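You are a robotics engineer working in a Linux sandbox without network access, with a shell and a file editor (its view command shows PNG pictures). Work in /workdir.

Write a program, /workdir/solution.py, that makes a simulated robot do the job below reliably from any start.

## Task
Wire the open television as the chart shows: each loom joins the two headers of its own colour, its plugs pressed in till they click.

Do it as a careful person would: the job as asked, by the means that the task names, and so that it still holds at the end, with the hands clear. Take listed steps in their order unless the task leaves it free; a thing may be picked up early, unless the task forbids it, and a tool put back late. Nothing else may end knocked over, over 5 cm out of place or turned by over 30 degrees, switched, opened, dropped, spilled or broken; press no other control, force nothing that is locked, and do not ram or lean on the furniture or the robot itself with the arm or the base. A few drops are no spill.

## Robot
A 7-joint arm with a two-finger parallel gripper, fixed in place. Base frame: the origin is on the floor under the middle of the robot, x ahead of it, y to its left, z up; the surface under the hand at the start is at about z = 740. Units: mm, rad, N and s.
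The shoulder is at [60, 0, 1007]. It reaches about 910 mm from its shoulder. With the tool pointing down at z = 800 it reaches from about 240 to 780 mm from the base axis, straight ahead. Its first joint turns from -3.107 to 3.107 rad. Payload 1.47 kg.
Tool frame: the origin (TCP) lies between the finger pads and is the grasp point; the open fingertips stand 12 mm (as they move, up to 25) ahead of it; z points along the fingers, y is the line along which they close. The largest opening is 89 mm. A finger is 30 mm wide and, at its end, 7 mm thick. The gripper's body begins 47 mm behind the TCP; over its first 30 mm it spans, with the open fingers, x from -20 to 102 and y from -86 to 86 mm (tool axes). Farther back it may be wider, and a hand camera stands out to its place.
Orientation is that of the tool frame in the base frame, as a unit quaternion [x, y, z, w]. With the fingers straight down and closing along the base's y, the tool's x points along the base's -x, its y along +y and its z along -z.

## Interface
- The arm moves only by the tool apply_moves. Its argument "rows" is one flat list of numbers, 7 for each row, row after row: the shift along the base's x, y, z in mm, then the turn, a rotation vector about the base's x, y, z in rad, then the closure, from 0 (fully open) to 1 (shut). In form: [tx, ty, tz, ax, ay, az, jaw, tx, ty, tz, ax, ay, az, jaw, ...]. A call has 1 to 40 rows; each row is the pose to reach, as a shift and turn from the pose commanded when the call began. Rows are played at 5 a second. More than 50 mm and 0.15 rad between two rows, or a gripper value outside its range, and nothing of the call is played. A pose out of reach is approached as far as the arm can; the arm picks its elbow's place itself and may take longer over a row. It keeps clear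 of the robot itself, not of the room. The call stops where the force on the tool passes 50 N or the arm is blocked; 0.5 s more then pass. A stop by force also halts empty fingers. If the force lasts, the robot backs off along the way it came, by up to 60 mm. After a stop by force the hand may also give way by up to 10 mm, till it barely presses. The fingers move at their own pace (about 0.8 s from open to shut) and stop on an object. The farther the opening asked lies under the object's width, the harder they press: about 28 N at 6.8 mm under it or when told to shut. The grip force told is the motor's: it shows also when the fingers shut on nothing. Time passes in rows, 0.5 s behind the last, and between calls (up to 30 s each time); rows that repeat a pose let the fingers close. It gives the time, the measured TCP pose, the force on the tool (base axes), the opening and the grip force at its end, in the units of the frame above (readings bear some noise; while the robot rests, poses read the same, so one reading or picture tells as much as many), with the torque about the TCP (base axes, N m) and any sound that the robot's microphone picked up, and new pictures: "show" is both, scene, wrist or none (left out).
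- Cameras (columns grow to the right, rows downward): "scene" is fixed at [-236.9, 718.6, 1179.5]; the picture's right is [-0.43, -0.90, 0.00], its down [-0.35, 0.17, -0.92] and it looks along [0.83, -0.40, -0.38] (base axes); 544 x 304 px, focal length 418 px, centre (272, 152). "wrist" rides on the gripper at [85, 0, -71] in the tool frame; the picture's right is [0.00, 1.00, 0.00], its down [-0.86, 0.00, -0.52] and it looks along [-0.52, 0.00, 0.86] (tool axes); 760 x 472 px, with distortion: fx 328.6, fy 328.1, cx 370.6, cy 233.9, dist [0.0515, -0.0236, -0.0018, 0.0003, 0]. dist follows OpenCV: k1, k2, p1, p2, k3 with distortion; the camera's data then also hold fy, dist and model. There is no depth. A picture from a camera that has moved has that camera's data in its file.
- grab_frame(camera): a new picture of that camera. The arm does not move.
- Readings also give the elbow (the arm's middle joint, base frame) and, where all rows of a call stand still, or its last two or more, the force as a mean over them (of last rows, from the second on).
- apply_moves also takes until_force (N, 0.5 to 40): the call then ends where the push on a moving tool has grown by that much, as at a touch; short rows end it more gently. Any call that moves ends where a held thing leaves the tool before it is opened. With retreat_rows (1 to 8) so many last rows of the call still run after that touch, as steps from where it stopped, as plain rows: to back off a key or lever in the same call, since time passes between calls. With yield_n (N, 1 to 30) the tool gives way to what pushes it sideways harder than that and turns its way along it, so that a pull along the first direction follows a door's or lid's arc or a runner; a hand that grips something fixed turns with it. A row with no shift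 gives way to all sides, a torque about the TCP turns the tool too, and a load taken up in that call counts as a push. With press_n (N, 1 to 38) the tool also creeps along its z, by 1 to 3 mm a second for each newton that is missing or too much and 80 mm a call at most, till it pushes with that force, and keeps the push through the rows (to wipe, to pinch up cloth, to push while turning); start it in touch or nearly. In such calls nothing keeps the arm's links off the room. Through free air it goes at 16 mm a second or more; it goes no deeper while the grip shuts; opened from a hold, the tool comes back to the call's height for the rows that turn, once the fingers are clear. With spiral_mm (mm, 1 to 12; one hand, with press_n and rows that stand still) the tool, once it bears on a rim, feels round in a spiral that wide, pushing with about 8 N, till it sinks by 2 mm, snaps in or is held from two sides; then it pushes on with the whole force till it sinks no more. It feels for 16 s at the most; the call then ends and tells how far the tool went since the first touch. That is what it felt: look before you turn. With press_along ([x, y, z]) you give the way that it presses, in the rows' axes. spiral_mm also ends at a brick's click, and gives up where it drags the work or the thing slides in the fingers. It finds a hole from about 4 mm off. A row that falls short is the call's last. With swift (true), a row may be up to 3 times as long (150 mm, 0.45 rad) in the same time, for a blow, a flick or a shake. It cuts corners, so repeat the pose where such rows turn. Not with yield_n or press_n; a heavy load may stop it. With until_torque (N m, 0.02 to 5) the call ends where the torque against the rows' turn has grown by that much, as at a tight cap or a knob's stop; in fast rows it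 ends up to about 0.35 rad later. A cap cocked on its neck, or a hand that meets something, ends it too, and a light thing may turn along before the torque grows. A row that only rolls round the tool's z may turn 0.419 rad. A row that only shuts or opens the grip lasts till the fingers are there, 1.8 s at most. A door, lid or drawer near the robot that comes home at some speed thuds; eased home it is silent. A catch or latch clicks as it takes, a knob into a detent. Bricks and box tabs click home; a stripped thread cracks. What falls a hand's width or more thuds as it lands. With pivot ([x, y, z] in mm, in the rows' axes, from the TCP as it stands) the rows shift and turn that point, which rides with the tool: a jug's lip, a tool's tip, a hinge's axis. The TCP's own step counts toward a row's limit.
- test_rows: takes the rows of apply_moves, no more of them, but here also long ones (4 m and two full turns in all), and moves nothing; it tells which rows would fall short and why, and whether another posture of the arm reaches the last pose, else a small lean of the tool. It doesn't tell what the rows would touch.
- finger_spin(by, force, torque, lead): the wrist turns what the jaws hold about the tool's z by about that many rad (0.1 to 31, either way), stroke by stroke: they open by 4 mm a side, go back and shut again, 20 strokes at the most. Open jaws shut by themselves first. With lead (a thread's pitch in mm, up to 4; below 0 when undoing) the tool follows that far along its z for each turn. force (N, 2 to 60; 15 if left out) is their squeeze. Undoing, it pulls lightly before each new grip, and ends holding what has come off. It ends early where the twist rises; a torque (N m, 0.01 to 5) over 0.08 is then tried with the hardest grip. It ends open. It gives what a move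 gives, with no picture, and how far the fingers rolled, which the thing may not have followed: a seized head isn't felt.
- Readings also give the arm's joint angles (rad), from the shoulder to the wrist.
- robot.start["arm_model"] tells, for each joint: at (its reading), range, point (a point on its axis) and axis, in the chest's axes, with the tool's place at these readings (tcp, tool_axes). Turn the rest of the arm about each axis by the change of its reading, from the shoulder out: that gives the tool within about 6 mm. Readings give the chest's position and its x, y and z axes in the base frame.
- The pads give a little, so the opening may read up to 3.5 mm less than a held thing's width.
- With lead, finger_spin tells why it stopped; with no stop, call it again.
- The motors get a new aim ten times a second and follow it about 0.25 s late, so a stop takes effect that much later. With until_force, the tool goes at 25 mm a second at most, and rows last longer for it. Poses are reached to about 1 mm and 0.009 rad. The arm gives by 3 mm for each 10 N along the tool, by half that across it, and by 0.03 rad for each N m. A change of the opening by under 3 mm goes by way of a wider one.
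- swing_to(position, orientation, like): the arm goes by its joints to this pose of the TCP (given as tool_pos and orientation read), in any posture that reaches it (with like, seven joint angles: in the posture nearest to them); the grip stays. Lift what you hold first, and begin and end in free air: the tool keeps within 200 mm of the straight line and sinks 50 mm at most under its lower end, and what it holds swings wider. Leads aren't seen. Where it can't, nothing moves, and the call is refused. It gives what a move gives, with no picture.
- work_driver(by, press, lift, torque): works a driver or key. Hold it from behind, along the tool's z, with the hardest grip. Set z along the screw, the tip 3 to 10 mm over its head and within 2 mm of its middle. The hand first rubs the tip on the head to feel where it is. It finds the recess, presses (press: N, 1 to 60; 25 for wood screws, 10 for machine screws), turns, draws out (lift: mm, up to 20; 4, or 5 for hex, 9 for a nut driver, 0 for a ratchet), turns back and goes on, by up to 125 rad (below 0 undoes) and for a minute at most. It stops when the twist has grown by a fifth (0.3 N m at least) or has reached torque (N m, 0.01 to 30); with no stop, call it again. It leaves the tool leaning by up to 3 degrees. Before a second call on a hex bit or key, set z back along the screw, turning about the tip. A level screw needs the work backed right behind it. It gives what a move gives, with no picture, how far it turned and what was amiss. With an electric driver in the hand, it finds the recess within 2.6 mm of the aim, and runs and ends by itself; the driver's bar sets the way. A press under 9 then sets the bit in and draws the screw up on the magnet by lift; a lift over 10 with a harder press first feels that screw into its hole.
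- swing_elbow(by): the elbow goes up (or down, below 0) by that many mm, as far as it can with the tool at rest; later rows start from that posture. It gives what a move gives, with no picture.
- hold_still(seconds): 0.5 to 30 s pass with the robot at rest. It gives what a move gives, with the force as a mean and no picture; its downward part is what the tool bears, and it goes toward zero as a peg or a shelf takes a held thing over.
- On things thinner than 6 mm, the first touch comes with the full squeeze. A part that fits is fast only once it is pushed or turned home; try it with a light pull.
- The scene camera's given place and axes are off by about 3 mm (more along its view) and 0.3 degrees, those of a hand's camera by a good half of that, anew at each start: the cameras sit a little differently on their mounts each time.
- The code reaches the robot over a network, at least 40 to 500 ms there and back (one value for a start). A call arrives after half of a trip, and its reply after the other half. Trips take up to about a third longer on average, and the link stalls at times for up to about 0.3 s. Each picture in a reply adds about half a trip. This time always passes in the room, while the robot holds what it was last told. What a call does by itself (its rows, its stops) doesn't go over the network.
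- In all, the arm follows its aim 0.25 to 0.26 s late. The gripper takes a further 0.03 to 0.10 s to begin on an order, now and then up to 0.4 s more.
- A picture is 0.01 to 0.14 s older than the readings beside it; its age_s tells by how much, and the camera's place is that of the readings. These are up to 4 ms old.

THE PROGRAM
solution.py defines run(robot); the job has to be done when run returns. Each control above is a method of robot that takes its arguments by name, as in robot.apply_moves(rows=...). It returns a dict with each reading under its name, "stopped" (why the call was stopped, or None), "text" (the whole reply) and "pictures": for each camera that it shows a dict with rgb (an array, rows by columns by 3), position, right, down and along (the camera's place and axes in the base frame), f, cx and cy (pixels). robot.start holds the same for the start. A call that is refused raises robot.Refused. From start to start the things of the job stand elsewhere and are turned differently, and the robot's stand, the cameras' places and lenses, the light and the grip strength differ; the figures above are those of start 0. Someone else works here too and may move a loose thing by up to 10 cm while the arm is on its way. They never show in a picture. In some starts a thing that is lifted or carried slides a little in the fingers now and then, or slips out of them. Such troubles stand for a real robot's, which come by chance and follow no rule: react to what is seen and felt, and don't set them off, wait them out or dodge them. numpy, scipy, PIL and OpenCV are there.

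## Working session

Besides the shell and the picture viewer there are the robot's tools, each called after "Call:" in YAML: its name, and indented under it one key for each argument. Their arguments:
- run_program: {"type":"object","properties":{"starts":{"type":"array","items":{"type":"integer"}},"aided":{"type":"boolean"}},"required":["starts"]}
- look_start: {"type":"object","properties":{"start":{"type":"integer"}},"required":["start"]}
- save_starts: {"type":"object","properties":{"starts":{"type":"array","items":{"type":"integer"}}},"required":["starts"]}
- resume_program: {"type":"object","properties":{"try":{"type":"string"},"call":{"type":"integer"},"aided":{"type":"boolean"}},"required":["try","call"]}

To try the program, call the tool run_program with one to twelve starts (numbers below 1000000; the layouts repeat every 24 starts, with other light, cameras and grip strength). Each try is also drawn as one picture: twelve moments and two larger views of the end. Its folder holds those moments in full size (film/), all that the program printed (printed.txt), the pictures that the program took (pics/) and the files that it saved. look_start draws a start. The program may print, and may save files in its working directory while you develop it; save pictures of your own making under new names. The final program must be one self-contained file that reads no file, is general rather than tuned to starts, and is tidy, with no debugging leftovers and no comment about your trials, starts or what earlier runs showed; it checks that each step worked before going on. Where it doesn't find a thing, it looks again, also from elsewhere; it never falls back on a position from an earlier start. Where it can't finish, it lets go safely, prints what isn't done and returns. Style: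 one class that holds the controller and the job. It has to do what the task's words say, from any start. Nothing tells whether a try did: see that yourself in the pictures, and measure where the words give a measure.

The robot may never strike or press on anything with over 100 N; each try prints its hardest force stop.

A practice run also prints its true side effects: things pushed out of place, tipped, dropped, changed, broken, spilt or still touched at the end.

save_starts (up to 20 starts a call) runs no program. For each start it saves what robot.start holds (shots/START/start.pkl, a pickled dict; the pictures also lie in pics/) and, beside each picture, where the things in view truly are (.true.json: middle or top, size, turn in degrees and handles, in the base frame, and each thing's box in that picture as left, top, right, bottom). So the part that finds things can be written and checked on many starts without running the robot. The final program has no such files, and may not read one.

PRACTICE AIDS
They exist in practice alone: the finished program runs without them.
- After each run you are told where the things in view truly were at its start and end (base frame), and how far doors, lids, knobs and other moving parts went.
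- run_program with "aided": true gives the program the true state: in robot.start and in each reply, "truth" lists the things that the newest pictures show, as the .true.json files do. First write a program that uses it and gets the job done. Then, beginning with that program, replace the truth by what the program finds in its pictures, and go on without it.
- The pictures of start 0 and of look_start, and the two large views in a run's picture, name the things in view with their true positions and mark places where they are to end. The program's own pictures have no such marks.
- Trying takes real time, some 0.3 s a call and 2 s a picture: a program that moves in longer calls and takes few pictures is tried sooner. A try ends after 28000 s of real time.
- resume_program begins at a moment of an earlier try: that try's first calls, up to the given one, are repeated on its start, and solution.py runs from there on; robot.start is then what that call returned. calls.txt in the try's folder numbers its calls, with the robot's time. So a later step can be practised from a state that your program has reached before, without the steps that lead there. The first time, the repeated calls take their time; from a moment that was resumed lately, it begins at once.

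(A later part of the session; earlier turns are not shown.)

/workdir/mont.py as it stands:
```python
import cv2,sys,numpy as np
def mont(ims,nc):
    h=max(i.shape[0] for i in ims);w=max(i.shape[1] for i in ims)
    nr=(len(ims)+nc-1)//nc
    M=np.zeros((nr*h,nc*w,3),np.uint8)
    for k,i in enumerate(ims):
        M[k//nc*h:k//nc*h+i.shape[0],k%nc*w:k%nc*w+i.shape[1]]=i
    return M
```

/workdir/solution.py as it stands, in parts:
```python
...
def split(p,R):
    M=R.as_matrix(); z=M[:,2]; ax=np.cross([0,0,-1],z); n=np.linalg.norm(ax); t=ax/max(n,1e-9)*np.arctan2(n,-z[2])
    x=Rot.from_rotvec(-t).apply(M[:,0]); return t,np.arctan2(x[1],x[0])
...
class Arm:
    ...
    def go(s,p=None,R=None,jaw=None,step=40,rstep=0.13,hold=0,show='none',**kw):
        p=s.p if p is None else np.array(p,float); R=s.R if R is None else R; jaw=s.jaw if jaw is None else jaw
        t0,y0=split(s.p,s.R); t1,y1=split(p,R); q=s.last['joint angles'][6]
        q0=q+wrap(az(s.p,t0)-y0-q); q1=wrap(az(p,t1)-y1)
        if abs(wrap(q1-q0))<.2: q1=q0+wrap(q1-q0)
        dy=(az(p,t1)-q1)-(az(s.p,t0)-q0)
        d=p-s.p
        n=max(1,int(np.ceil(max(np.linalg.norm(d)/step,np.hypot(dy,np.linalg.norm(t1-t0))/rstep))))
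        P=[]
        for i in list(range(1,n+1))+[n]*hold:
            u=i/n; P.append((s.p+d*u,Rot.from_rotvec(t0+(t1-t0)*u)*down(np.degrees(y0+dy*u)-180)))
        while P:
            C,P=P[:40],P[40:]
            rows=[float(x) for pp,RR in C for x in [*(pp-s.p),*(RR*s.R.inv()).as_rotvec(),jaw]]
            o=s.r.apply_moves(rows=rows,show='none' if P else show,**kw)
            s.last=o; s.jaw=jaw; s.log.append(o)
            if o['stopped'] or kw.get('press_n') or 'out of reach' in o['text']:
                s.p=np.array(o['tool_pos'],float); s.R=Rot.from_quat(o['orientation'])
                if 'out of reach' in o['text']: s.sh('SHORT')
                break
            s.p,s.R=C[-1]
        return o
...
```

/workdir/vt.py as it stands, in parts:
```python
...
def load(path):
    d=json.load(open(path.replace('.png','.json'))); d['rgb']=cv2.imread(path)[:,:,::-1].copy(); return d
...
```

```bash
cd /workdir
mkdir -p src; cat > src/10_head.py <<'E'
"""Wire the open television: plug each loom into the two headers of its own colour.

Lengths are in mm, angles in rad and poses are 4 x 4 matrices. Once the television is found, all is
told in the bench frame: its origin is on the table under the middle of the set, x runs along the
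set's long side, y points to the chart and z up. In a plug's frame x runs along its width, the lead
leaves along y and the nose points along -z.
"""
import itertools
from types import SimpleNamespace

import cv2
import numpy as np
from scipy import ndimage
from scipy.optimize import least_squares
from scipy.spatial import cKDTree
from scipy.spatial.transform import Rotation

# The parts.
WIDTH = {"yellow": 14, "blue": 24, "white": 24, "orange": 18, "green": 14, "red": 14}
HEADERS = {
    "yellow": ((136.5, -11.3), (79.5, -93.5)),
    "blue": ((-10.0, 91.5), (53.5, 37.6)),
    "white": ((-50.3, -21.0), (42.0, -11.4)),
    "orange": ((131.2, 40.1), (1.5, -91.0)),
    "green": ((71.7, -51.3), (-76.4, -90.9)),
    "red": ((-138.2, 92.0), (-50.3, 34.9)),
}
TABLE_Z, MAT_Z, BOARD_Z, RIM_Z, SEAT_Z = 740.0, 7.0, 24.0, 33.5, 37.0
GREEN_BOARDS = ((16, 157, -65, 54), (-167, -100, 72, 101), (-51, 75, 72, 101), (-39, 34, -102, -79))
POWER_BOARD = (-164, -33, -54, 57)

# The robot.
SHOULDER = np.array([60.0, 0.0, 1007.0])
UPPER_ARM, FOREARM, WRIST_OFFSET, HAND_LENGTH = 297.7, 351.2, 76.0, 247.0
REACH = 643.0
TIP = 25.0
FULL_OPENING = 89.0
DOWN = np.diag([1.0, -1.0, -1.0])
UP = np.array([0.0, 0.0, 1.0])


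E
cat > src/20_geom.py <<'E'
# ---------------------------------------------------------------------------------------- geometry

def unit(v):
    return v / np.maximum(np.linalg.norm(v, axis=-1, keepdims=True), 1e-9)


def dot(a, b):
    return (a * b).sum(-1)


def wrap(angle):
    return (angle + np.pi) % (2 * np.pi) - np.pi


def ramp(x, zero, one):
    return np.clip((x - zero) / (one - zero), 0, 1)


def grid(*axes):
    """All combinations of the values given, one in each row."""
    return np.stack(np.meshgrid(*axes, indexing="ij"), -1).reshape(-1, len(axes)).astype(float)


def rot(vector):
    vector = np.asarray(vector, float)
    return Rotation.from_rotvec(vector.reshape(-1, 3)).as_matrix().reshape(vector.shape + (3,))


def about(axis, angle):
    return rot(np.multiply.outer(angle, np.eye(3)["xyz".index(axis)]))


def rotvec(matrix):
    return Rotation.from_matrix(matrix).as_rotvec()


def pose(turn=None, place=(0, 0, 0)):
    turn = np.eye(3) if turn is None else turn
    place = np.asarray(place, float)
    out = np.zeros(np.broadcast_shapes(turn.shape[:-2], place.shape[:-1]) + (4, 4))
    out[..., :3, :3], out[..., :3, 3], out[..., 3, 3] = turn, place, 1
    return out


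def inverse(frame):
    return np.linalg.inv(frame)


def carry(frame, points):
    """Points given in a frame (or in each of many), told in the frame's parent."""
    points = np.asarray(points, float)
    place = frame[..., None, :3, 3] if points.ndim > 1 else frame[..., :3, 3]
    return points @ np.swapaxes(frame[..., :3, :3], -1, -2) + place


def shifted(frame, shift):
    return pose(place=shift) @ frame


def lean_and_heading(tool):
    """A tool's turn as a lean (rotation vector) that follows a turn about the vertical."""
    axis = np.cross(-UP, tool[..., :3, 2])
    lean = unit(axis) * np.arccos(np.clip(-tool[..., 2, 2], -1, 1))[..., None]
    level = rot(-lean) @ tool[..., :3, :3]
    return lean, np.arctan2(level[..., 1, 0], level[..., 0, 0])


def tool_turn(lean, heading):
    return rot(lean) @ about("z", heading) @ DOWN


def inside(points, box, margin=0.0):
    x, y = points[..., 0], points[..., 1]
    return (x > box[0] - margin) & (x < box[1] + margin) & (y > box[2] - margin) & (y < box[3] + margin)


def arm_posture(tool, shoulder):
    """With the elbow up: the distance from the shoulder to the wrist, and the last joint's angle."""
    along = tool[..., :3, 2]
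    flange = tool[..., :3, 3] - HAND_LENGTH * along - shoulder
    forearm = flange
    for _ in range(3):
        offset = unit(forearm - dot(forearm, along)[..., None] * along)
        wrist = flange - WRIST_OFFSET * offset
        span, out = np.linalg.norm(wrist, axis=-1, keepdims=True), unit(wrist)
        run = (span ** 2 + FOREARM ** 2 - UPPER_ARM ** 2) / (2 * span)
        rise = np.sqrt(np.maximum(FOREARM ** 2 - run ** 2, 0))
        forearm = run * out - rise * unit(UP - out[..., 2:] * out)
    across = tool[..., :3, 0]
    return span[..., 0], np.arctan2(dot(np.cross(offset, across), along), dot(offset, across))


E
cat > src/30_pic.py <<'E'
# ---------------------------------------------------------------------------------------- pictures

def make_view(picture):
    """A picture freed of its lens's distortion, with its camera's given pose in the base frame."""
    lens = np.array([[picture["f"], 0, picture["cx"]],
                     [0, picture.get("fy", picture["f"]), picture["cy"]], [0, 0, 1]], float)
    rgb = np.asarray(picture["rgb"], np.float32)
    maps = cv2.initUndistortRectifyMap(lens, np.array(picture.get("dist", np.zeros(5)), float), None,
                                       lens, rgb.shape[1::-1], cv2.CV_32FC1)
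    rgb = cv2.remap(rgb, *maps, cv2.INTER_CUBIC, borderMode=cv2.BORDER_REPLICATE)
    seen = cv2.remap(np.ones(rgb.shape[:2], np.float32), *maps, cv2.INTER_NEAREST)
    axes = np.array([picture["right"], picture["down"], picture["along"]], float).T
    given = pose(Rotation.from_matrix(axes).as_matrix(), picture["position"])
    return SimpleNamespace(rgb=np.clip(cv2.GaussianBlur(rgb, (0, 0), 0.5), 0, 255), seen=seen,
                           lens=lens, given=given, camera=given)


def project(view, points):
    local = (points - view.camera[:3, 3]) @ (view.camera[:3, :3] @ view.lens.T)
    return local[..., :2] / np.maximum(local[..., 2:], 1e-3)


def sample(image, pixels):
    """An image's values at any array of pixel places; zero outside it."""
    flat = np.clip(pixels, -9, 9999).reshape(-1, 2).astype(np.float32)
    block = np.zeros((-(-len(flat) // 1024) * 1024, 2), np.float32)
    block[:len(flat)] = flat
    values = cv2.remap(image, block.reshape(-1, 1024, 2), None, cv2.INTER_LINEAR)
    return values.reshape((-1,) + image.shape[2:])[:len(flat)].reshape(pixels.shape[:-1] + image.shape[2:])


def level_patch(centre, half_x, half_y, step):
    """A level grid of points round a centre; rows follow y and columns x."""
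    nx, ny = round(half_x / step), round(half_y / step)
    x, y = np.meshgrid(np.arange(-nx, nx + 1) * step, np.arange(-ny, ny + 1) * step)
    return np.stack([x, y, 0 * x], -1) + np.asarray(centre, float)


def hsv(rgb):
    return cv2.split(cv2.cvtColor(rgb.astype(np.float32) / 255, cv2.COLOR_RGB2HSV))


def find_set(views, centre, span, step, headings):
    """The bench frame that best explains the green and orange boards in view, and how well."""
    floor = level_patch((*centre, TABLE_Z + BOARD_Z), span + 240, span + 240, step)
    found, weight = 0, 0
    for view in views:
        hue, sat, val = hsv(view.rgb)
        green = ramp(abs(hue - 112), 45, 30) * ramp(sat, 0.2, 0.4) * ramp(val, 0.08, 0.15)
        orange = ramp(abs(hue - 30), 16, 10) * ramp(sat, 0.55, 0.72) * ramp(val, 0.15, 0.25)
        pixels = project(view, floor)
        seen = sample(view.seen, pixels)[..., None]
        found = found + sample(np.dstack([green, orange]), pixels) * seen
        weight = weight + seen
    found = (found / np.maximum(weight, 1)).astype(np.float32)
    window = level_patch((0, 0, 0), 240, 240, step)
    best = (-1.0, None)
    for heading in headings:
        local = window @ about("z", heading)
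        body = inside(local, (-200, 200, -130, 130))
        parts = sum(inside(local, box) for box in GREEN_BOARDS), inside(local, POWER_BOARD)
        model = np.dstack([part / part.sum() - (body > part) / (body > part).sum() for part in parts])
        score = cv2.matchTemplate(found, (model * (0.7, 0.3)).astype(np.float32), cv2.TM_CCORR)
        row, column = np.array(np.unravel_index(score.argmax(), score.shape)) + len(window) // 2
        if score.max() > best[0]:
            best = score.max(), pose(about("z", heading), (*floor[row, column, :2], TABLE_Z))
    return best


def rim_match(view, colour, place, span, step):
    """How well a header's rim fits the view for each shift of its place; None if it is out of sight."""
    half_x, half_y = WIDTH[colour] / 2 + 3, 7.5
    model = level_patch((0, 0, 0), half_x, half_y, step)
    extra = round(span / step) * step
    pixels = project(view, level_patch((*place, RIM_Z), *(model[-1, -1, :2] + extra), step))
    if sample(view.seen, project(view, model + (*place, RIM_Z))).min() < 0.9:
        return None
    patch = np.log(sample(view.rgb, pixels) + 15)
    x, y = abs(model[..., 0]) - WIDTH[colour] / 2, abs(model[..., 1])
    inner, outer = np.maximum(x + 1.8, y - 2.8), np.maximum(x - 1.05, y - 5.55)
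    score = 0
    for depth, sign in ((inner, 1), (outer, -1)):
        step_up = sign * depth * np.exp(-(depth / max(0.6, 1.5 * step)) ** 2)
        ends = x + 4.6 > y
        for side in (ends & (model[..., 0] > 0), ends & (model[..., 0] < 0),
                     ~ends & (model[..., 1] > 0), ~ends & (model[..., 1] < 0)):
            high, low = np.maximum(step_up, 0) * side, np.maximum(-step_up, 0) * side
            kernel = (high / high.sum() - low / low.sum()).astype(np.float32)
            jump = np.array([cv2.matchTemplate(layer, kernel, cv2.TM_CCORR) for layer in cv2.split(patch)])
            size = jump.mean(0) if sign > 0 else np.sqrt((jump ** 2).mean(0))
            score = score + size / (abs(size) + 0.2) / 8
    return score


def peak(score, step):
    """The shift (x, y) at which a square map of scores is highest."""
    return (np.array(np.unravel_index(score.argmax(), score.shape))[::-1] - len(score) // 2) * step


E
cat src/[123]*.py > core.py; cat > t1.py <<'E'
from core import *
import pickle,time
np.set_printoptions(suppress=True,linewidth=200)
for s in range(24):
    st=pickle.load(open(f'shots/{s}/start.pkl','rb')); V=[make_view(st['pictures'][c]) for c in ('scene','wrist')]
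    out=[]
    for vs in (V,V[:1],V[1:]):
        t=time.time(); sc,F=find_set(vs,(200,0),700,6,np.radians(np.arange(0,360,5)))
        out.append('%.2f %s %d'%(sc,F[:2,3],np.degrees(np.arctan2(F[1,0],F[0,0])).round()))
    print(s,' | '.join(out),round(time.time()-t,1))
L=pickle.load(open('runs/009_start1/log.pkl','rb'))
print(np.array([[arm_posture(pose(Rotation.from_quat(o['orientation']).as_matrix(),o['tool_pos']),SHOULDER)[1],o['joint angles'][6],o['joint angles'][2]] for o in L[::3]]).T.round(2))
E
python3 t1.py
```

```text
0 0.57 [620. 294.] -45 | 0.63 [626. 282.] -45 | 0.55 [620. 294.] -45 0.5
1 0.58 [ 494. -156.] -90 | 0.58 [ 494. -156.] -90 | 0.63 [ 488. -162.] -90 0.5
2 0.57 [512. 264.] -45 | 0.48 [512. 264.] -45 | 0.68 [512. 258.] -45 0.4
3 0.66 [506. 330.] -45 | 0.65 [506. 330.] -45 | 0.68 [506. 330.] -45 0.4
4 0.59 [530. 378.] -45 | 0.60 [530. 384.] -45 | 0.65 [530. 366.] -45 0.5
5 0.61 [416.  42.] -90 | 0.60 [422.  36.] -90 | 0.67 [410.  42.] -90 0.5
6 0.65 [566. 336.] -45 | 0.64 [572. 336.] -45 | 0.66 [566. 336.] -45 0.5
7 0.54 [578. 216.] -45 | 0.58 [584. 222.] -45 | 0.61 [572. 210.] -45 0.5
8 0.53 [566. 270.] -45 | 0.52 [572. 276.] -45 | 0.66 [560. 264.] -45 0.5
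9 0.61 [ 488. -162.] -90 | 0.58 [ 482. -156.] -90 | 0.66 [ 488. -162.] -90 0.5
10 0.68 [536. 300.] -45 | 0.67 [536. 306.] -45 | 0.68 [536. 300.] -45 0.6
11 0.64 [356. 408.] -45 | 0.62 [356. 408.] -45 | 0.45 [356. 402.] -45 0.5
12 0.63 [530. 234.] -45 | 0.58 [530. 234.] -45 | 0.70 [530. 228.] -45 0.5
13 0.61 [488. 336.] -45 | 0.57 [494. 330.] -45 | 0.66 [488. 336.] -45 0.5
14 0.61 [422. 408.] -45 | 0.57 [416. 408.] -45 | 0.55 [428. 408.] -45 0.7
15 0.57 [494. 342.] -45 | 0.49 [494. 342.] -45 | 0.66 [500. 336.] -45 0.5
16 0.65 [458. 372.] -45 | 0.65 [458. 372.] -45 | 0.66 [458. 372.] -45 0.5
17 0.65 [482. -66.] -90 | 0.63 [482. -60.] -90 | 0.67 [482. -66.] -90 0.5
18 0.55 [374. 378.] -45 | 0.60 [374. 378.] -45 | 0.51 [374. 378.] -45 0.5
19 0.65 [482. 264.] -45 | 0.62 [482. 264.] -45 | 0.67 [482. 264.] -45 0.4
20 0.62 [ 494. -108.] -90 | 0.60 [ 494. -108.] -90 | 0.26 [ 488. -108.] -90 0.5
21 0.62 [422. 336.] -45 | 0.68 [422. 336.] -45 | 0.57 [428. 336.] -45 0.5
22 0.55 [530. 300.] -45 | 0.56 [530. 294.] -45 | 0.55 [524. 300.] -45 0.5
23 0.63 [482. 306.] -45 | 0.63 [482. 312.] -45 | 0.67 [476. 306.] -45 0.5
[[-1.15 -1.25 -1.25 -1.25 -1.25 -1.25 -1.13  0.43 -0.29 -0.85 -0.29 -1.39 -1.39 -1.39 -1.39 -1.39 -1.26  0.31 -0.89 -1.11 -0.88]
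 [-1.15 -1.2  -1.24 -1.27 -1.26 -1.2  -1.06  0.43 -0.27 -0.93 -0.27 -1.38 -1.39 -1.4  -1.39 -1.38 -1.23  0.27 -0.91 -1.16 -0.87]
 [ 0.14  0.16  0.18  0.17  0.17  0.17  0.2  -0.02  0.06  0.17  0.15  0.04  0.04  0.04  0.05  0.05  0.09 -0.2  -0.05  0.06  0.04]]
```

```bash
cd /workdir; cat > src/25_hand.py <<'E'
def finger_sections(opening):
    """One finger as boxes in the tool frame: half width in x, then the spans in y and in z."""
    tip = np.interp(opening, (24, 40, 60, FULL_OPENING), (TIP, 24.0, 20.7, 12.3))
    pad = opening / 2
    return ((15, pad, pad + 7, tip - 21, tip), (15, pad, pad + 13, tip - 43, tip - 21),
            (19, pad, pad + 18, tip - 60, tip - 43), (19, pad, pad + 36, tip - 75, tip - 60))


def hand_points(opening):
    """Points on the underside of the fingers, the gripper's body and the camera (tool frame)."""
    parts = []
    for index, (half, inner, outer, _, front) in enumerate(finger_sections(opening)):
        across = np.linspace(-half, half, 3 if index else 11)
        parts += [grid(across, (-outer, outer) if index else (-outer, -inner, inner, outer), (front,))]
    parts += [grid((-20, 20), (-opening / 2 - 45, opening / 2 + 45), (-47,)),
              grid((-42, 42), (-70, 70), (-80, -150)), grid((-60, 60), (-60, 60), (-250,)),
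              grid((65, 102), (-25, 25), (-52,)), grid((116,), (-25, 25), (-80, -105))]
    return np.vstack(parts)


def fixed_relief():
    """The heights of the fixed things over the table, in cells of 1 mm."""
    cells = level_patch((0, 0, 0), *RELIEF_HALF, 1)
    relief = np.zeros(cells.shape[:2], np.float32)
    for *box, height in FIXED_PARTS:
        relief = np.maximum(relief, height * inside(cells, box))
    x, y = cells[..., 0], cells[..., 1]
    chart = np.where(abs(x) < 225, np.clip((y - CHART_FOOT) * CHART_SLOPE, 0, 330), 0)
    return np.maximum(relief, np.where(y > WALL_Y, 1000, chart)).astype(np.float32)


def height_at(relief, points):
    cell = np.clip(np.rint(points[..., :2]).astype(int) + RELIEF_HALF, 0, 2 * np.array(RELIEF_HALF))
    return relief[cell[..., 1], cell[..., 0]]


def clearance(relief, tools, points):
    """For each tool pose, how high the lowest of the given tool points stands over the relief."""
    placed = carry(tools, points)
    return (placed[..., 2] - height_at(relief, placed)).min(-1)


E
python3 - <<'E'
s=open('/workdir/src/10_head.py').read()
s=s.replace("POWER_BOARD = (-164, -33, -54, 57)\n","""POWER_BOARD = (-164, -33, -54, 57)
FIXED_PARTS = ((-450, 450, -160, 160, 7), (-190, 190, -118, 118, 40))
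CHART_FOOT, CHART_SLOPE, WALL_Y = 155.0, 3.0, 275.0
RELIEF_HALF = (700, 400)
""")
open('/workdir/src/10_head.py','w').write(s)
E
cat > src/60_ctrl.py <<'E'
# ----------------------------------------------------------------------------------------- the job

class TelevisionWirer:
    """Drives the arm and its hand camera, and wires the set loom by loom."""

    def __init__(self, robot):
        self.robot = robot
        self.reply = robot.start
        self.opening = FULL_OPENING
        self.random = np.random.default_rng(0)
        self.bench = pose(place=(0, 0, TABLE_Z))
        self.mount = inverse(self.tool_in_base) @ make_view(robot.start["pictures"]["wrist"]).given
        self.relief = fixed_relief()
        self.heard = []

    # ------------------------------------------------------------------------------------ moving

    @property
    def tool_in_base(self):
        return pose(Rotation.from_quat(self.reply["orientation"]).as_matrix(), self.reply["tool_pos"])

    @property
    def tool(self):
        return inverse(self.bench) @ self.tool_in_base

    @property
    def shoulder(self):
        return carry(inverse(self.bench), SHOULDER)

    def reachable(self, tools, slack=0.0):
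        span, _ = arm_posture(tools, self.shoulder)
        ends = carry(self.bench @ tools, [(0, 0, TIP), (110, 0, -80)])
        return (span < REACH - slack) & (span > 230) & (np.linalg.norm(ends[..., :2], axis=-1).min(-1) > 230)

    def wrist_now(self):
        """The last joint's angle as arm_posture tells it, on the side of its stop where it truly is."""
        joint = self.reply["joint angles"][6]
        return joint + wrap(arm_posture(self.tool, self.shoulder)[1] - joint)

    def turn_between(self, start, goal, wrist):
        """The turn about the vertical from pose to pose that keeps the last joint off its stop."""
        before, after = (arm_posture(tool, self.shoulder)[1] for tool in (start, goal))
        roll = np.where(abs(wrap(after - before)) < 0.12, wrap(after - before), after - wrist)
        return wrap(lean_and_heading(goal)[1] - lean_and_heading(start)[1] + roll) - roll

    def note(self, reply):
        self.reply = reply
        if reply.get("heard"):
            self.heard.append(str(reply["heard"]))

    def play(self, tools, show="none", **options):
        """Go through the poses, a row for each; False if the arm stopped on the way."""
        for first in range(0, len(tools), 40):
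            now, aims = self.tool_in_base, self.bench @ np.asarray(tools[first:first + 40])
            rows = np.column_stack([aims[:, :3, 3] - now[:3, 3], rotvec(aims[:, :3, :3] @ now[:3, :3].T),
                                    np.full(len(aims), 1 - self.opening / FULL_OPENING)])
            self.note(self.robot.apply_moves(rows=rows.ravel().tolist(),
                                             show=show if first + 40 >= len(tools) else "none", **options))
            if self.reply["stopped"] or "out of reach" in self.reply["text"]:
                return False
        return True

    def blend(self, start, goal, turn, shares):
        """Poses between two poses, with the given turn about the vertical in all."""
        (lean, heading), (last_lean, _) = lean_and_heading(start), lean_and_heading(goal)
        return pose(tool_turn(lean + np.outer(shares, last_lean - lean), heading + shares * turn),
                    start[:3, 3] + np.outer(shares, goal[:3, 3] - start[:3, 3]))

    def paced(self, path, step, angle):
        """Rows along a path that begins at the tool, none longer than the step or the angle."""
        turns = rotvec(path[1:, :3, :3] @ np.swapaxes(path[:-1, :3, :3], 1, 2))
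        shifts = np.diff(path[:, :3, 3], axis=0)
        spent = np.cumsum(np.r_[0, np.maximum(np.linalg.norm(shifts, axis=1) / step,
                                              np.linalg.norm(turns, axis=1) / angle) + 1e-6])
        marks = np.interp(np.linspace(0, spent[-1], int(spent[-1]) + 2)[1:], spent, np.arange(len(path)))
        index = np.minimum(marks.astype(int), len(path) - 2)
        share = (marks - index)[:, None]
        return pose(rot(turns[index] * share) @ path[index, :3, :3], path[index, :3, 3] + shifts[index] * share)

    def move(self, *goals, step=25.0, rest=0, **options):
        """Go straight through nearby poses, and stay for some rows at the last."""
        rows = list(self.paced(np.array([self.tool, *goals]), step, 0.12))
        return self.play(rows + rows[-1:] * rest, **options)

    def free_path(self, start, goal, turn):
        """A path between two poses in free air, bowed as far as the chart and the reach ask."""
        shares = np.linspace(0, 1, 41)
        straight = self.blend(start, goal, turn, shares)
        bow = np.minimum(np.minimum(shares, 1 - shares) * 5, 1)[:, None]
        inward = unit((self.shoulder - straight[20, :3, 3]) * (1, 1, 0))
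        bows = grid((0, 20, 50, 100, -50, -100), (0, -30, -80), (0, 30, 80))
        bows = np.outer(bows[:, 0], inward) + bows * (0, 1, 1)
        paths = shifted(straight, bows[:, None] * bow)
        room = clearance(self.relief, paths, hand_points(self.reply["opening"]))
        wanted = min(room[0, 0], room[0, -1], 30) - 2
        faults = 10 * (room < wanted).sum(1) + (~self.reachable(paths, -3)).sum(1)
        return paths[np.argmin(faults + np.linalg.norm(bows, axis=1) / 300)]

    def travel(self, goal, show="none"):
        """Take the empty hand through free air to a pose."""
        for _ in range(3):
            if abs(self.reply["joint angles"][2]) > 0.7:
                self.raise_elbow()
            path = self.free_path(self.tool, goal, self.turn_between(self.tool, goal, self.wrist_now()))
            rows = list(self.paced(path, 60, 0.28))
            if self.play(rows + rows[-1:], show, swift=True):
                return True
            self.raise_elbow()
        return False

    def raise_elbow(self):
        try:
            self.note(self.robot.swing_elbow(by=300))
        except self.robot.Refused:
            pass

    # ----------------------------------------------------------------------------------- looking

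    def view(self):
        """The hand camera's picture from the pose that the tool has now."""
        pictures = self.reply.get("pictures") or {}
        if "wrist" not in pictures:
            pictures = self.robot.grab_frame(camera="wrist")["pictures"]
        view = make_view(pictures["wrist"])
        view.tool, view.camera = self.tool_in_base, self.mount
        for half, inner, outer, back, front in finger_sections(self.reply["opening"]):
            for side in (1, -1):
                box = grid((-half - 1, half + 1), (side * (inner - 0.3), side * (outer + 1)), (back, front + 1))
                cv2.fillConvexPoly(view.seen, cv2.convexHull(np.rint(project(view, box)).astype(np.int32)), 0)
        view.camera = inverse(self.bench) @ view.tool @ self.mount
        return view

    def viewpoint(self, points, distance, others, wrist=None):
        """A nearby tool pose that shows the points, from another side than the other views do."""
        count, target = 2500, (points.min(0) + points.max(0)) / 2
        draw = self.random.uniform
        lean = self.random.normal(0, 0.22, (count, 3)) * (1, 1, 0)
        turn = tool_turn(lean, draw(-np.pi, np.pi, count))
        sight = unit(np.column_stack([draw(-0.6, 0.6, count), draw(-0.5, 0.05, count), np.ones(count)]))
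        local = carry(self.mount, sight * distance * draw(0.9, 1.25, (count, 1)))
        tools = pose(turn, target - np.einsum("nij,nj->ni", turn, local))
        hand = hand_points(FULL_OPENING)
        _, joint = arm_posture(tools, self.shoulder)
        good = (self.reachable(tools, 8) & (abs(joint) < 2.8) & (clearance(self.relief, tools, hand) > 45)
                & (carry(tools, hand)[..., 2].min(1) > 65))
        cameras = tools @ self.mount
        local = carry(inverse(cameras), points)
        across, down = local[..., 0] / local[..., 2], local[..., 1] / local[..., 2]
        shown = (abs(across) < 1.02) & (down > -0.64) & (down < np.where(abs(across) < 0.33, 0.6, 0.14))
        offset = cameras[:, :3, 3] - target
        side = unit(offset)
        cost = (30 * (1 - shown.mean(1)) + 12 * abs(np.arccos(side[:, 2]) - 0.47)
                + 4 * np.linalg.norm(offset, axis=1) / distance + 1.5 * np.linalg.norm(lean, axis=1)
                + abs(joint - (self.wrist_now() if wrist is None else wrist))
                + np.linalg.norm(tools[:, :3, 3] - self.tool[:3, 3], axis=1) / 250)
        for view in others:
            cost += 14 * np.maximum(0.78 - np.arccos(np.clip(side @ unit(view.camera[:3, 3] - target), -1, 1)), 0)
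        return tools[good][cost[good].argmin()] if good.any() else None

    def look(self, points, distance, count, others=(), wrist=None):
        """Take more views of the points, each from its own side."""
        views = list(others)
        self.opening = FULL_OPENING
        for attempt in range(count + 3):
            goal = self.viewpoint(np.atleast_2d(points), distance, views[-3:], wrist)
            if goal is None:
                distance *= 1.3
            elif self.travel(goal, "wrist"):
                views.append(self.view())
            if len(views) == len(others) + count:
                break
        return views

    # ------------------------------------------------------------------------- finding the set

    def locate_set(self):
        """Find the television, then fit its frame and the hand camera's mount to the headers."""
        headings = np.radians(np.arange(0, 360, 5))
        views = [make_view(picture) for picture in self.robot.start["pictures"].values()]
        for attempt in range(4):
            score, frame = find_set(views, (200, 0), 700, 6, headings)
            if score > 0.35:
                self.bench = frame
                corners = grid((-150, 150), (-100, 100), (RIM_Z,))
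                views = self.look(corners, 270, 1)
                for wrist in np.sign(self.wrist_now()) * np.array([1.3, 0, -1.5]):
                    views = self.look(corners, 240, 1, views, wrist)
                if len(views) > 2 and self.fit_set(views):
                    return views
            else:
                self.move(self.tool @ pose(about("z", -0.9 * np.sign(self.wrist_now())), (0, 0, -20)), show="both")
                views += [make_view(picture) for picture in self.reply["pictures"].values()]
        return None

    def fit_set(self, views):
        heading = np.arctan2(self.bench[1, 0], self.bench[0, 0])
        _, self.bench = find_set(views, self.bench[:2, 3], 60, 2, heading + np.radians(np.arange(-5, 5.1, 1)))
        bench, mount = self.bench, self.mount
        headers = [(colour, np.array(place)) for colour in HEADERS for place in HEADERS[colour]]

        def adopt(x):
            self.bench = bench @ pose(about("z", x[3] / 100), x[:3])
            self.mount = mount @ pose(rot(x[7:] / 300), x[4:7])
            for view in views:
                view.camera = inverse(self.bench) @ view.tool @ self.mount

        def misfit(x):
            adopt(x)
            return np.r_[np.concatenate([project(view, place) - pixel for view, place, pixel in marks]),
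                         0.3 * x[2], 0.2 * x[4:]]

        x = np.zeros(10)
        for span, step in ((8, 0.4), (2, 0.2), (1, 0.1)):
            adopt(x)
            marks = []
            for view, (colour, place) in itertools.product(views, headers):
                score = rim_match(view, colour, place, span, step)
                if score is not None and score.max() > 0.25:
                    marks.append((view, np.r_[place, RIM_Z], project(view, np.r_[place + peak(score, step), RIM_Z])))
            if len(marks) < 16:
                break
            x = least_squares(misfit, x, loss="soft_l1", f_scale=0.3).x
        if len(marks) >= 16 and np.median(abs(misfit(x))) < 0.6:
            return True
        adopt(np.zeros(10))
        return False

E
cat > src/99_run.py <<'E'

def run(robot):
    TelevisionWirer(robot).run()
E
cat > dev.py <<'E'


# ---- DEV
import pickle as _pk, time as _tm, traceback as _tb
np.set_printoptions(suppress=True, linewidth=200, precision=2)
class _Log:
    def __init__(s, r):
        s.r = r; s.start = r.start; s.Refused = r.Refused; s.n = 0; s.t0 = _tm.time(); s.tc = 0
        s.f = open('log.pkl', 'wb'); s.put('start', {}, r.start)
    def put(s, name, kw, o):
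        who = [f.name for f in _tb.extract_stack() if f.filename.endswith('solution.py')]
        _pk.dump(dict(n=s.n, call=name, kw=kw, o=o, who=who), s.f); s.f.flush()
    def __getattr__(s, name):
        def f(**kw):
            t = _tm.time(); o = getattr(s.r, name)(**kw); s.tc += _tm.time() - t
            s.n += 1; s.put(name, kw, o)
            if 'out of reach' in o['text'] or (o.get('stopped') and not any(k in kw for k in ('press_n',))):
                print('  !call', s.n, [l[:150] for l in o['text'].split('\n') if 'out of reach' in l or 'stopped' in l])
            return o
        return f
def run(robot):
    global _L, _W
    _L = _Log(robot); _W = TelevisionWirer(_L)
    try: _W.run()
    finally: print('real %.0f s, in calls %.0f s, cpu %.0f' % (_tm.time() - _L.t0, _L.tc, _tm.process_time()))
E
cat > /tmp/tail.py <<'E'
    def run(self):
        m=self.mount
        v=self.locate_set()
        print(self.bench[:3,3], np.degrees(np.arctan2(self.bench[1,0],self.bench[0,0])).round(2), self.mount[:3,3], len(v))
        for s in (-1,1):
            self.look(grid((s*190,s*480),(-200,0,200),(10,)),300,3)
E
cat src/[1-6]*.py /tmp/tail.py dev.py > solution.py
```

```text
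(no output)
```

Call:
run_program:
  starts: [0,4]
  aided: true

```text
start 0: the program crashed; ended at 37 s after 12 calls; force stops 0; side effects: none; picture: runs/012_start0/film.png
truly, at the start (base frame, mm): white loom middle [447.0, 655.0, 753.0]; white loom plug middle [368.0, 650.0, 757.0], turned -44.0 degrees; white loom plug middle [482.0, 684.0, 750.0], turned -143.0 degrees; red loom middle [689.0, 68.0, 752.0]; red loom plug middle [727.0, 80.0, 759.0], turned -177.0 degrees; red loom plug middle [633.0, 35.0, 751.0], turned 44.0 degrees; blue loom middle [338.0, 536.0, 756.0]; blue loom plug middle [375.0, 476.0, 757.0], turned 101.0 degrees; blue loom plug middle [370.0, 584.0, 757.0], turned 51.0 degrees; green loom middle [606.0, 55.0, 752.0]; green loom plug middle [524.0, 99.0, 750.0], turned 152.0 degrees; green loom plug middle [681.0, 8.0, 757.0], turned -39.0 degrees; yellow loom middle [301.0, 514.0, 758.0]; yellow loom plug middle [317.0, 507.0, 757.0], turned 174.0 degrees; yellow loom plug middle [350.0, 577.0, 757.0], turned 142.0 degrees; orange loom middle [746.0, 27.0, 756.0]
truly, at the end (base frame, mm): white loom middle [447.0, 655.0, 753.0]; white loom plug middle [368.0, 650.0, 757.0], turned -44.0 degrees; white loom plug middle [482.0, 684.0, 750.0], turned -143.0 degrees; red loom middle [689.0, 68.0, 752.0]; red loom plug middle [727.0, 80.0, 759.0], turned -177.0 degrees; red loom plug middle [633.0, 35.0, 751.0], turned 44.0 degrees; blue loom middle [338.0, 536.0, 756.0]; blue loom plug middle [375.0, 476.0, 757.0], turned 101.0 degrees; blue loom plug middle [370.0, 584.0, 757.0], turned 51.0 degrees; green loom middle [606.0, 55.0, 752.0]; green loom plug middle [524.0, 99.0, 750.0], turned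 152.0 degrees; green loom plug middle [681.0, 8.0, 757.0], turned -39.0 degrees; yellow loom middle [301.0, 514.0, 758.0]; yellow loom plug middle [317.0, 507.0, 757.0], turned 174.0 degrees; yellow loom plug middle [350.0, 577.0, 757.0], turned 142.0 degrees; orange loom middle [746.0, 27.0, 756.0]
  !call 6 ['out of reach, approached as far as the arm can: row 1']
  !call 8 ['out of reach, approached as far as the arm can: row 1']
real 41 s, in calls 34 s, cpu 8
Traceback (most recent call last):
  File "solution.py", line 534, in run
    try: _W.run()
         ~~~~~~^^
  File "solution.py", line 508, in run
    print(self.bench[:3,3], np.degrees(np.arctan2(self.bench[1,0],self.bench[0,0])).round(2), self.mount[:3,3], len(v))
                                                                                                                ~~~^^^
TypeError: object of type 'NoneType' has no len()

start 4: the program crashed; ended at 33 s after 11 calls; force stops 0; side effects: none; picture: runs/012_start4/film.png
truly, at the start (base frame, mm): white loom middle [379.0, 578.0, 756.0]; white loom plug middle [323.0, 541.0, 757.0], turned -43.0 degrees; white loom plug middle [347.0, 600.0, 757.0], turned -78.0 degrees; red loom middle [708.0, 148.0, 755.0]; red loom plug middle [693.0, 86.0, 757.0], turned 53.0 degrees; red loom plug middle [734.0, 206.0, 757.0], turned -127.0 degrees; blue loom middle [432.0, 572.0, 761.0]; blue loom plug middle [335.0, 578.0, 757.0], turned -123.0 degrees; blue loom plug middle [507.0, 602.0, 757.0], turned -158.0 degrees; green loom middle [752.0, 133.0, 753.0]; green loom plug middle [724.0, 19.0, 757.0], turned -59.0 degrees; green loom plug middle [772.0, 218.0, 757.0], turned 39.0 degrees; yellow loom middle [236.0,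 611.0, 754.0]; yellow loom plug middle [275.0, 582.0, 757.0], turned 153.0 degrees; yellow loom plug middle [281.0, 659.0, 757.0], turned 93.0 degrees; orange loom middle [622.0, 74.0, 753.0]
truly, at the end (base frame, mm): white loom middle [379.0, 578.0, 756.0]; white loom plug middle [323.0, 541.0, 757.0], turned -43.0 degrees; white loom plug middle [347.0, 600.0, 757.0], turned -78.0 degrees; red loom middle [708.0, 148.0, 755.0]; red loom plug middle [693.0, 86.0, 757.0], turned 53.0 degrees; red loom plug middle [734.0, 206.0, 757.0], turned -127.0 degrees; blue loom middle [432.0, 572.0, 761.0]; blue loom plug middle [335.0, 578.0, 757.0], turned -123.0 degrees; blue loom plug middle [507.0, 602.0, 757.0], turned -158.0 degrees; green loom middle [752.0, 133.0, 753.0]; green loom plug middle [724.0, 19.0, 757.0], turned -59.0 degrees; yellow loom middle [236.0, 611.0, 754.0]; yellow loom plug middle [275.0, 582.0, 757.0], turned 153.0 degrees; yellow loom plug middle [281.0, 659.0, 757.0], turned 93.0 degrees; orange loom middle [622.0, 74.0, 753.0]; orange loom plug middle [609.0, 48.0, 751.0], turned 9.0 degrees
  !call 3 ['out of reach, approached as far as the arm can: row 1']
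real 35 s, in calls 29 s, cpu 6
Traceback (most recent call last):
  File "solution.py", line 534, in run
    try: _W.run()
         ~~~~~~^^
  File "solution.py", line 508, in run
    print(self.bench[:3,3], np.degrees(np.arctan2(self.bench[1,0],self.bench[0,0])).round(2), self.mount[:3,3], len(v))
                                                                                                                ~~~^^^
TypeError: object of type 'NoneType' has no len()
```

```bash
df -h /workdir | tail -1
```

```text
/dev/vda        252G  1.6G   80G   2% /
```

```bash
cd /workdir; cat > dv.py <<'E'
import pickle,numpy as np,cv2,sys,time,glob,os
from mont import mont
np.set_printoptions(suppress=True,linewidth=200,precision=2)
def logs(run):
    f=open(f'runs/{run}/log.pkl','rb'); L=[]
    while 1:
        try: L.append(pickle.load(f))
        except Exception: return L
def bgr(a): return np.ascontiguousarray(np.clip(a,0,255).astype(np.uint8)[:,:,::-1])
def save(ims,nc,f='v/a.png',s=1):
    m=mont(ims,nc)
    cv2.imwrite(f,m if s==1 else cv2.resize(m,None,fx=s,fy=s,interpolation=cv2.INTER_AREA))
E
stat -c '%n %w %y' runs/012_start*/log.pkl; python3 -c "
from dv import *
for r in ('012_start0','012_start4'):
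  L=logs(r)
  for e in L: o=e['o']; print(e['n'],e['call'],e['who'][-4:-2],len(e['kw'].get('rows',[]))//7,o['time'],o['tool_pos'],np.array(o['joint angles']),[l for l in o['text'].split('\n') if 'reach' in l])
save([bgr(e['o']['pictures']['wrist']['rgb']) for e in L if e['o'].get('pictures')][:6],3,s=.6)
"
```

```text
runs/012_start0/log.pkl 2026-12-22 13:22:44.148406740 +0000 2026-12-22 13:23:25.212404896 +0000
runs/012_start4/log.pkl 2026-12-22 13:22:43.140406785 +0000 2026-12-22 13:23:17.952405222 +0000
0 start ['run'] 0 0.0 [276.8, 426.7, 1006.6] [ 1.05  0.01  0.05  1.92  0.    1.22 -2.04] []
1 apply_moves ['travel', 'play'] 7 2.9 [568.9, 302.9, 981.1] [ 0.58  0.55 -0.13  1.23  0.17  1.5  -2.75] []
2 apply_moves ['travel', 'play'] 5 5.2 [555.5, 377.3, 938.2] [ 0.98  0.51 -0.36  1.49  0.02  1.09 -1.46] []
3 apply_moves ['travel', 'play'] 6 7.5 [590.7, 385.5, 956.1] [ 0.99  0.82 -0.56  0.98  0.21  1.45 -0.23] []
4 apply_moves ['travel', 'play'] 12 10.9 [570.4, 230.9, 953.4] [ 1.36  0.46 -1.18  1.83  0.74  1.11  2.1 ] []
5 apply_moves ['move', 'play'] 8 15.8 [568.9, 225.4, 971.5] [ 1.28  0.34 -1.06  1.83  0.6   1.09  1.29] []
6 swing_elbow ['travel', 'raise_elbow'] 0 18.0 [568.9, 225.7, 971.7] [ 1.18  0.29 -0.93  1.83  0.53  1.06  1.34] ['out of reach, approached as far as the arm can: row 1']
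7 apply_moves ['travel', 'play'] 4 19.8 [571.6, 244.6, 1001.9] [ 0.95  0.7  -0.91  1.15  0.55  1.75  2.08] []
8 swing_elbow ['travel', 'raise_elbow'] 0 21.5 [571.7, 245.0, 1001.5] [ 0.75  0.59 -0.53  1.17  0.34  1.68  2.19] ['out of reach, approached as far as the arm can: row 1']
9 apply_moves ['travel', 'play'] 13 24.9 [605.3, 356.9, 953.6] [ 0.54  0.56  0.05  1.33 -0.02  1.14 -0.78] []
10 apply_moves ['travel', 'play'] 4 27.0 [688.4, 237.8, 942.2] [ 0.24  0.6   0.06  1.34  0.27  1.05 -0.86] []
11 apply_moves ['travel', 'play'] 12 30.5 [463.6, 292.3, 910.2] [ 0.41 -0.04  0.28  2.42 -1.03  0.42 -2.12] []
12 apply_moves ['move', 'play'] 8 36.9 [451.9, 291.3, 927.6] [ 0.39 -0.12  0.31  2.46 -0.93  0.43 -1.29] []
0 start ['run'] 0 0.0 [171.3, 360.4, 1045.9] [ 1.29 -0.35 -0.01  2.16 -0.01  1.33 -1.87] []
1 apply_moves ['travel', 'play'] 7 2.8 [480.2, 388.3, 981.5] [ 0.91  0.45 -0.28  1.4   0.25  1.43 -2.6 ] []
2 apply_moves ['travel', 'play'] 11 5.9 [479.7, 526.7, 912.1] [ 1.35  0.95 -0.75  0.98  0.34  1.37  0.14] []
3 swing_elbow ['travel', 'raise_elbow'] 0 7.4 [480.1, 526.3, 912.3] [ 1.16  0.86 -0.34  0.99  0.01  1.34  0.28] ['out of reach, approached as far as the arm can: row 1']
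4 apply_moves ['travel', 'play'] 5 9.2 [614.6, 360.2, 954.6] [ 0.61  0.68 -0.16  1.13  0.3   1.32 -0.56] []
5 apply_moves ['travel', 'play'] 13 12.7 [477.4, 315.0, 949.6] [ 1.15  0.08 -0.57  2.07  0.3   0.83  2.6 ] []
6 apply_moves ['move', 'play'] 8 17.2 [476.5, 310.7, 969.3] [ 1.09  0.04 -0.52  2.05  0.26  0.88  1.72] []
7 apply_moves ['travel', 'play'] 4 19.4 [482.7, 332.1, 1001.2] [ 1.08  0.46 -0.62  1.4   0.35  1.59  2.39] []
8 apply_moves ['travel', 'play'] 10 22.3 [544.2, 413.5, 948.2] [ 1.06  0.48 -0.34  1.55 -0.14  0.97  0.52] []
9 apply_moves ['travel', 'play'] 8 24.7 [417.3, 430.0, 925.7] [ 1.03  0.13 -0.09  2.15 -0.58  0.53 -0.81] []
10 apply_moves ['travel', 'play'] 12 28.2 [622.4, 323.1, 934.7] [ 0.64  0.86 -0.37  0.89  0.43  1.58  1.09] []
11 apply_moves ['move', 'play'] 8 32.7 [625.8, 322.6, 954.0] [ 0.55  0.88 -0.22  0.78  0.32  1.63  0.25] []
```

View /workdir/v/a.png

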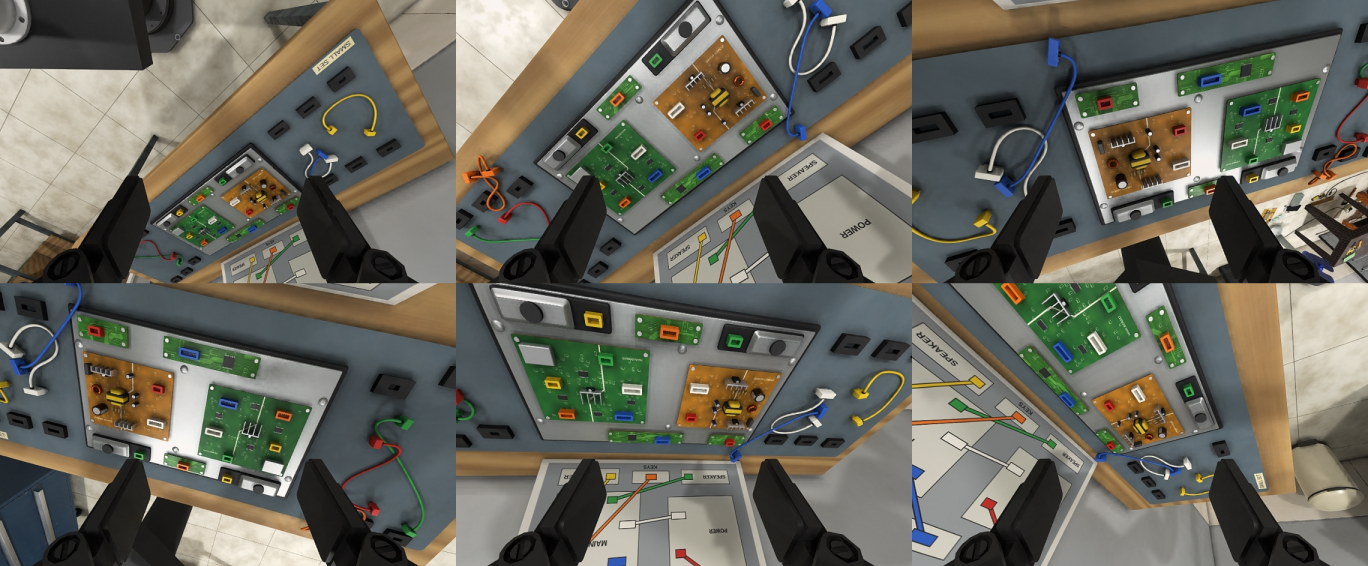

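```bash
cd /workdir; python3 - <<'E'
import re
def sub(f,*pairs):
    s=open(f).read()
    for a,b in pairs:
        assert a in s,a
        s=s.replace(a,b)
    open(f,'w').write(s)
sub('src/30_pic.py',("def make_view(picture):\n    \"\"\"A picture freed of its lens's distortion, with its camera's given pose in the base frame.","def make_view(picture, frame):\n    \"\"\"A picture freed of its lens's distortion, with its camera's pose told in the given frame."),
("lens=lens, given=given, camera=given","lens=lens, camera=inverse(frame) @ given"),("TABLE_Z + BOARD_Z","BOARD_Z"),("(*floor[row, column, :2], TABLE_Z)","(*floor[row, column, :2], 0)"),("The bench frame that best","The television's pose that best"))
sub('src/60_ctrl.py',("inverse(self.tool_in_base) @ make_view(robot.start[\"pictures\"][\"wrist\"]).given","make_view(robot.start[\"pictures\"][\"wrist\"], self.tool_in_base).camera"),
("make_view(pictures[\"wrist\"])","make_view(pictures[\"wrist\"], self.bench)"),("make_view(picture) for","make_view(picture, self.bench) for"),
("""        _, self.bench = find_set(views, self.bench[:2, 3], 60, 2, heading + np.radians(np.arange(-5, 5.1, 1)))
        bench, mount = self.bench, self.mount
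""","""        bench = self.bench @ find_set(views, (0, 0), 60, 2, np.radians(np.arange(-5, 5.1, 1)))[1]
        mount = self.mount
"""),("        heading = np.arctan2(self.bench[1, 0], self.bench[0, 0])\n",""),
("""            if abs(self.reply["joint angles"][2]) > 0.7:
                self.raise_elbow()
""","""            if abs(self.reply["joint angles"][6] - self.wrist_now()) > 0.25:
                self.raise_elbow()
"""),
("""        try:
            self.note(self.robot.swing_elbow(by=300))
""","""        \"\"\"Bring an elbow that has wandered sideways back over the arm, with the tool at rest.\"\"\"
        joints = self.reply["joint angles"]
        flange = carry(self.tool_in_base, (0, 0, -HAND_LENGTH)) - SHOULDER
        like = (np.arctan2(flange[1], flange[0]), joints[1], 0, joints[3], 0, joints[5], self.wrist_now())
        try:
            self.note(self.robot.swing_to(position=list(self.reply["tool_pos"]), like=[float(q) for q in like],
                                          orientation=list(self.reply["orientation"])))
"""))
s=open('src/60_ctrl.py').read()
a=s.index("        headings = np.radians(np.arange(0, 360, 5))"); b=s.index("    def fit_set")
s=s[:a]+'''        floor = pose(place=(0, 0, TABLE_Z))
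        corners = grid((-150, 150), (-100, 100), (RIM_Z,))
        for _ in range(6):
            views = [make_view(picture, floor) for picture in self.reply["pictures"].values()]
            score, frame = find_set(views, (200, 0), 700, 6, np.radians(np.arange(0, 360, 5)))
            if score > 0.35:
                self.bench = floor @ frame
                views = self.look(corners, 260, 1)
                for wrist in np.sign(self.wrist_now()) * np.array([1.3, 0, -1.3]):
                    views = self.look(corners, 240, 1, views, wrist)
                if len(views) > 2 and self.fit_set(views):
                    return views
            self.move(self.tool @ pose(about("z", -0.8 * np.sign(self.wrist_now())), (0, 0, -20)), show="both")
        return None

'''+s[b:]
open('src/60_ctrl.py','w').write(s)
open('ed.py','w').write('''def sub(f,*pairs):
    s=open(f).read()
    for a,b in pairs:
        assert s.count(a)==1,(s.count(a),a)
        s=s.replace(a,b)
    open(f,'w').write(s)
def between(f,a,b,new):
    s=open(f).read(); assert s.count(a)==1,(s.count(a),a); i=s.index(a); j=s.index(b,i+1) if b else len(s)
    open(f,'w').write(s[:i]+new+s[j:])
''')
E
cat src/[1-6]*.py /tmp/tail.py dev.py > solution.py
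```

```text
(no output)
```

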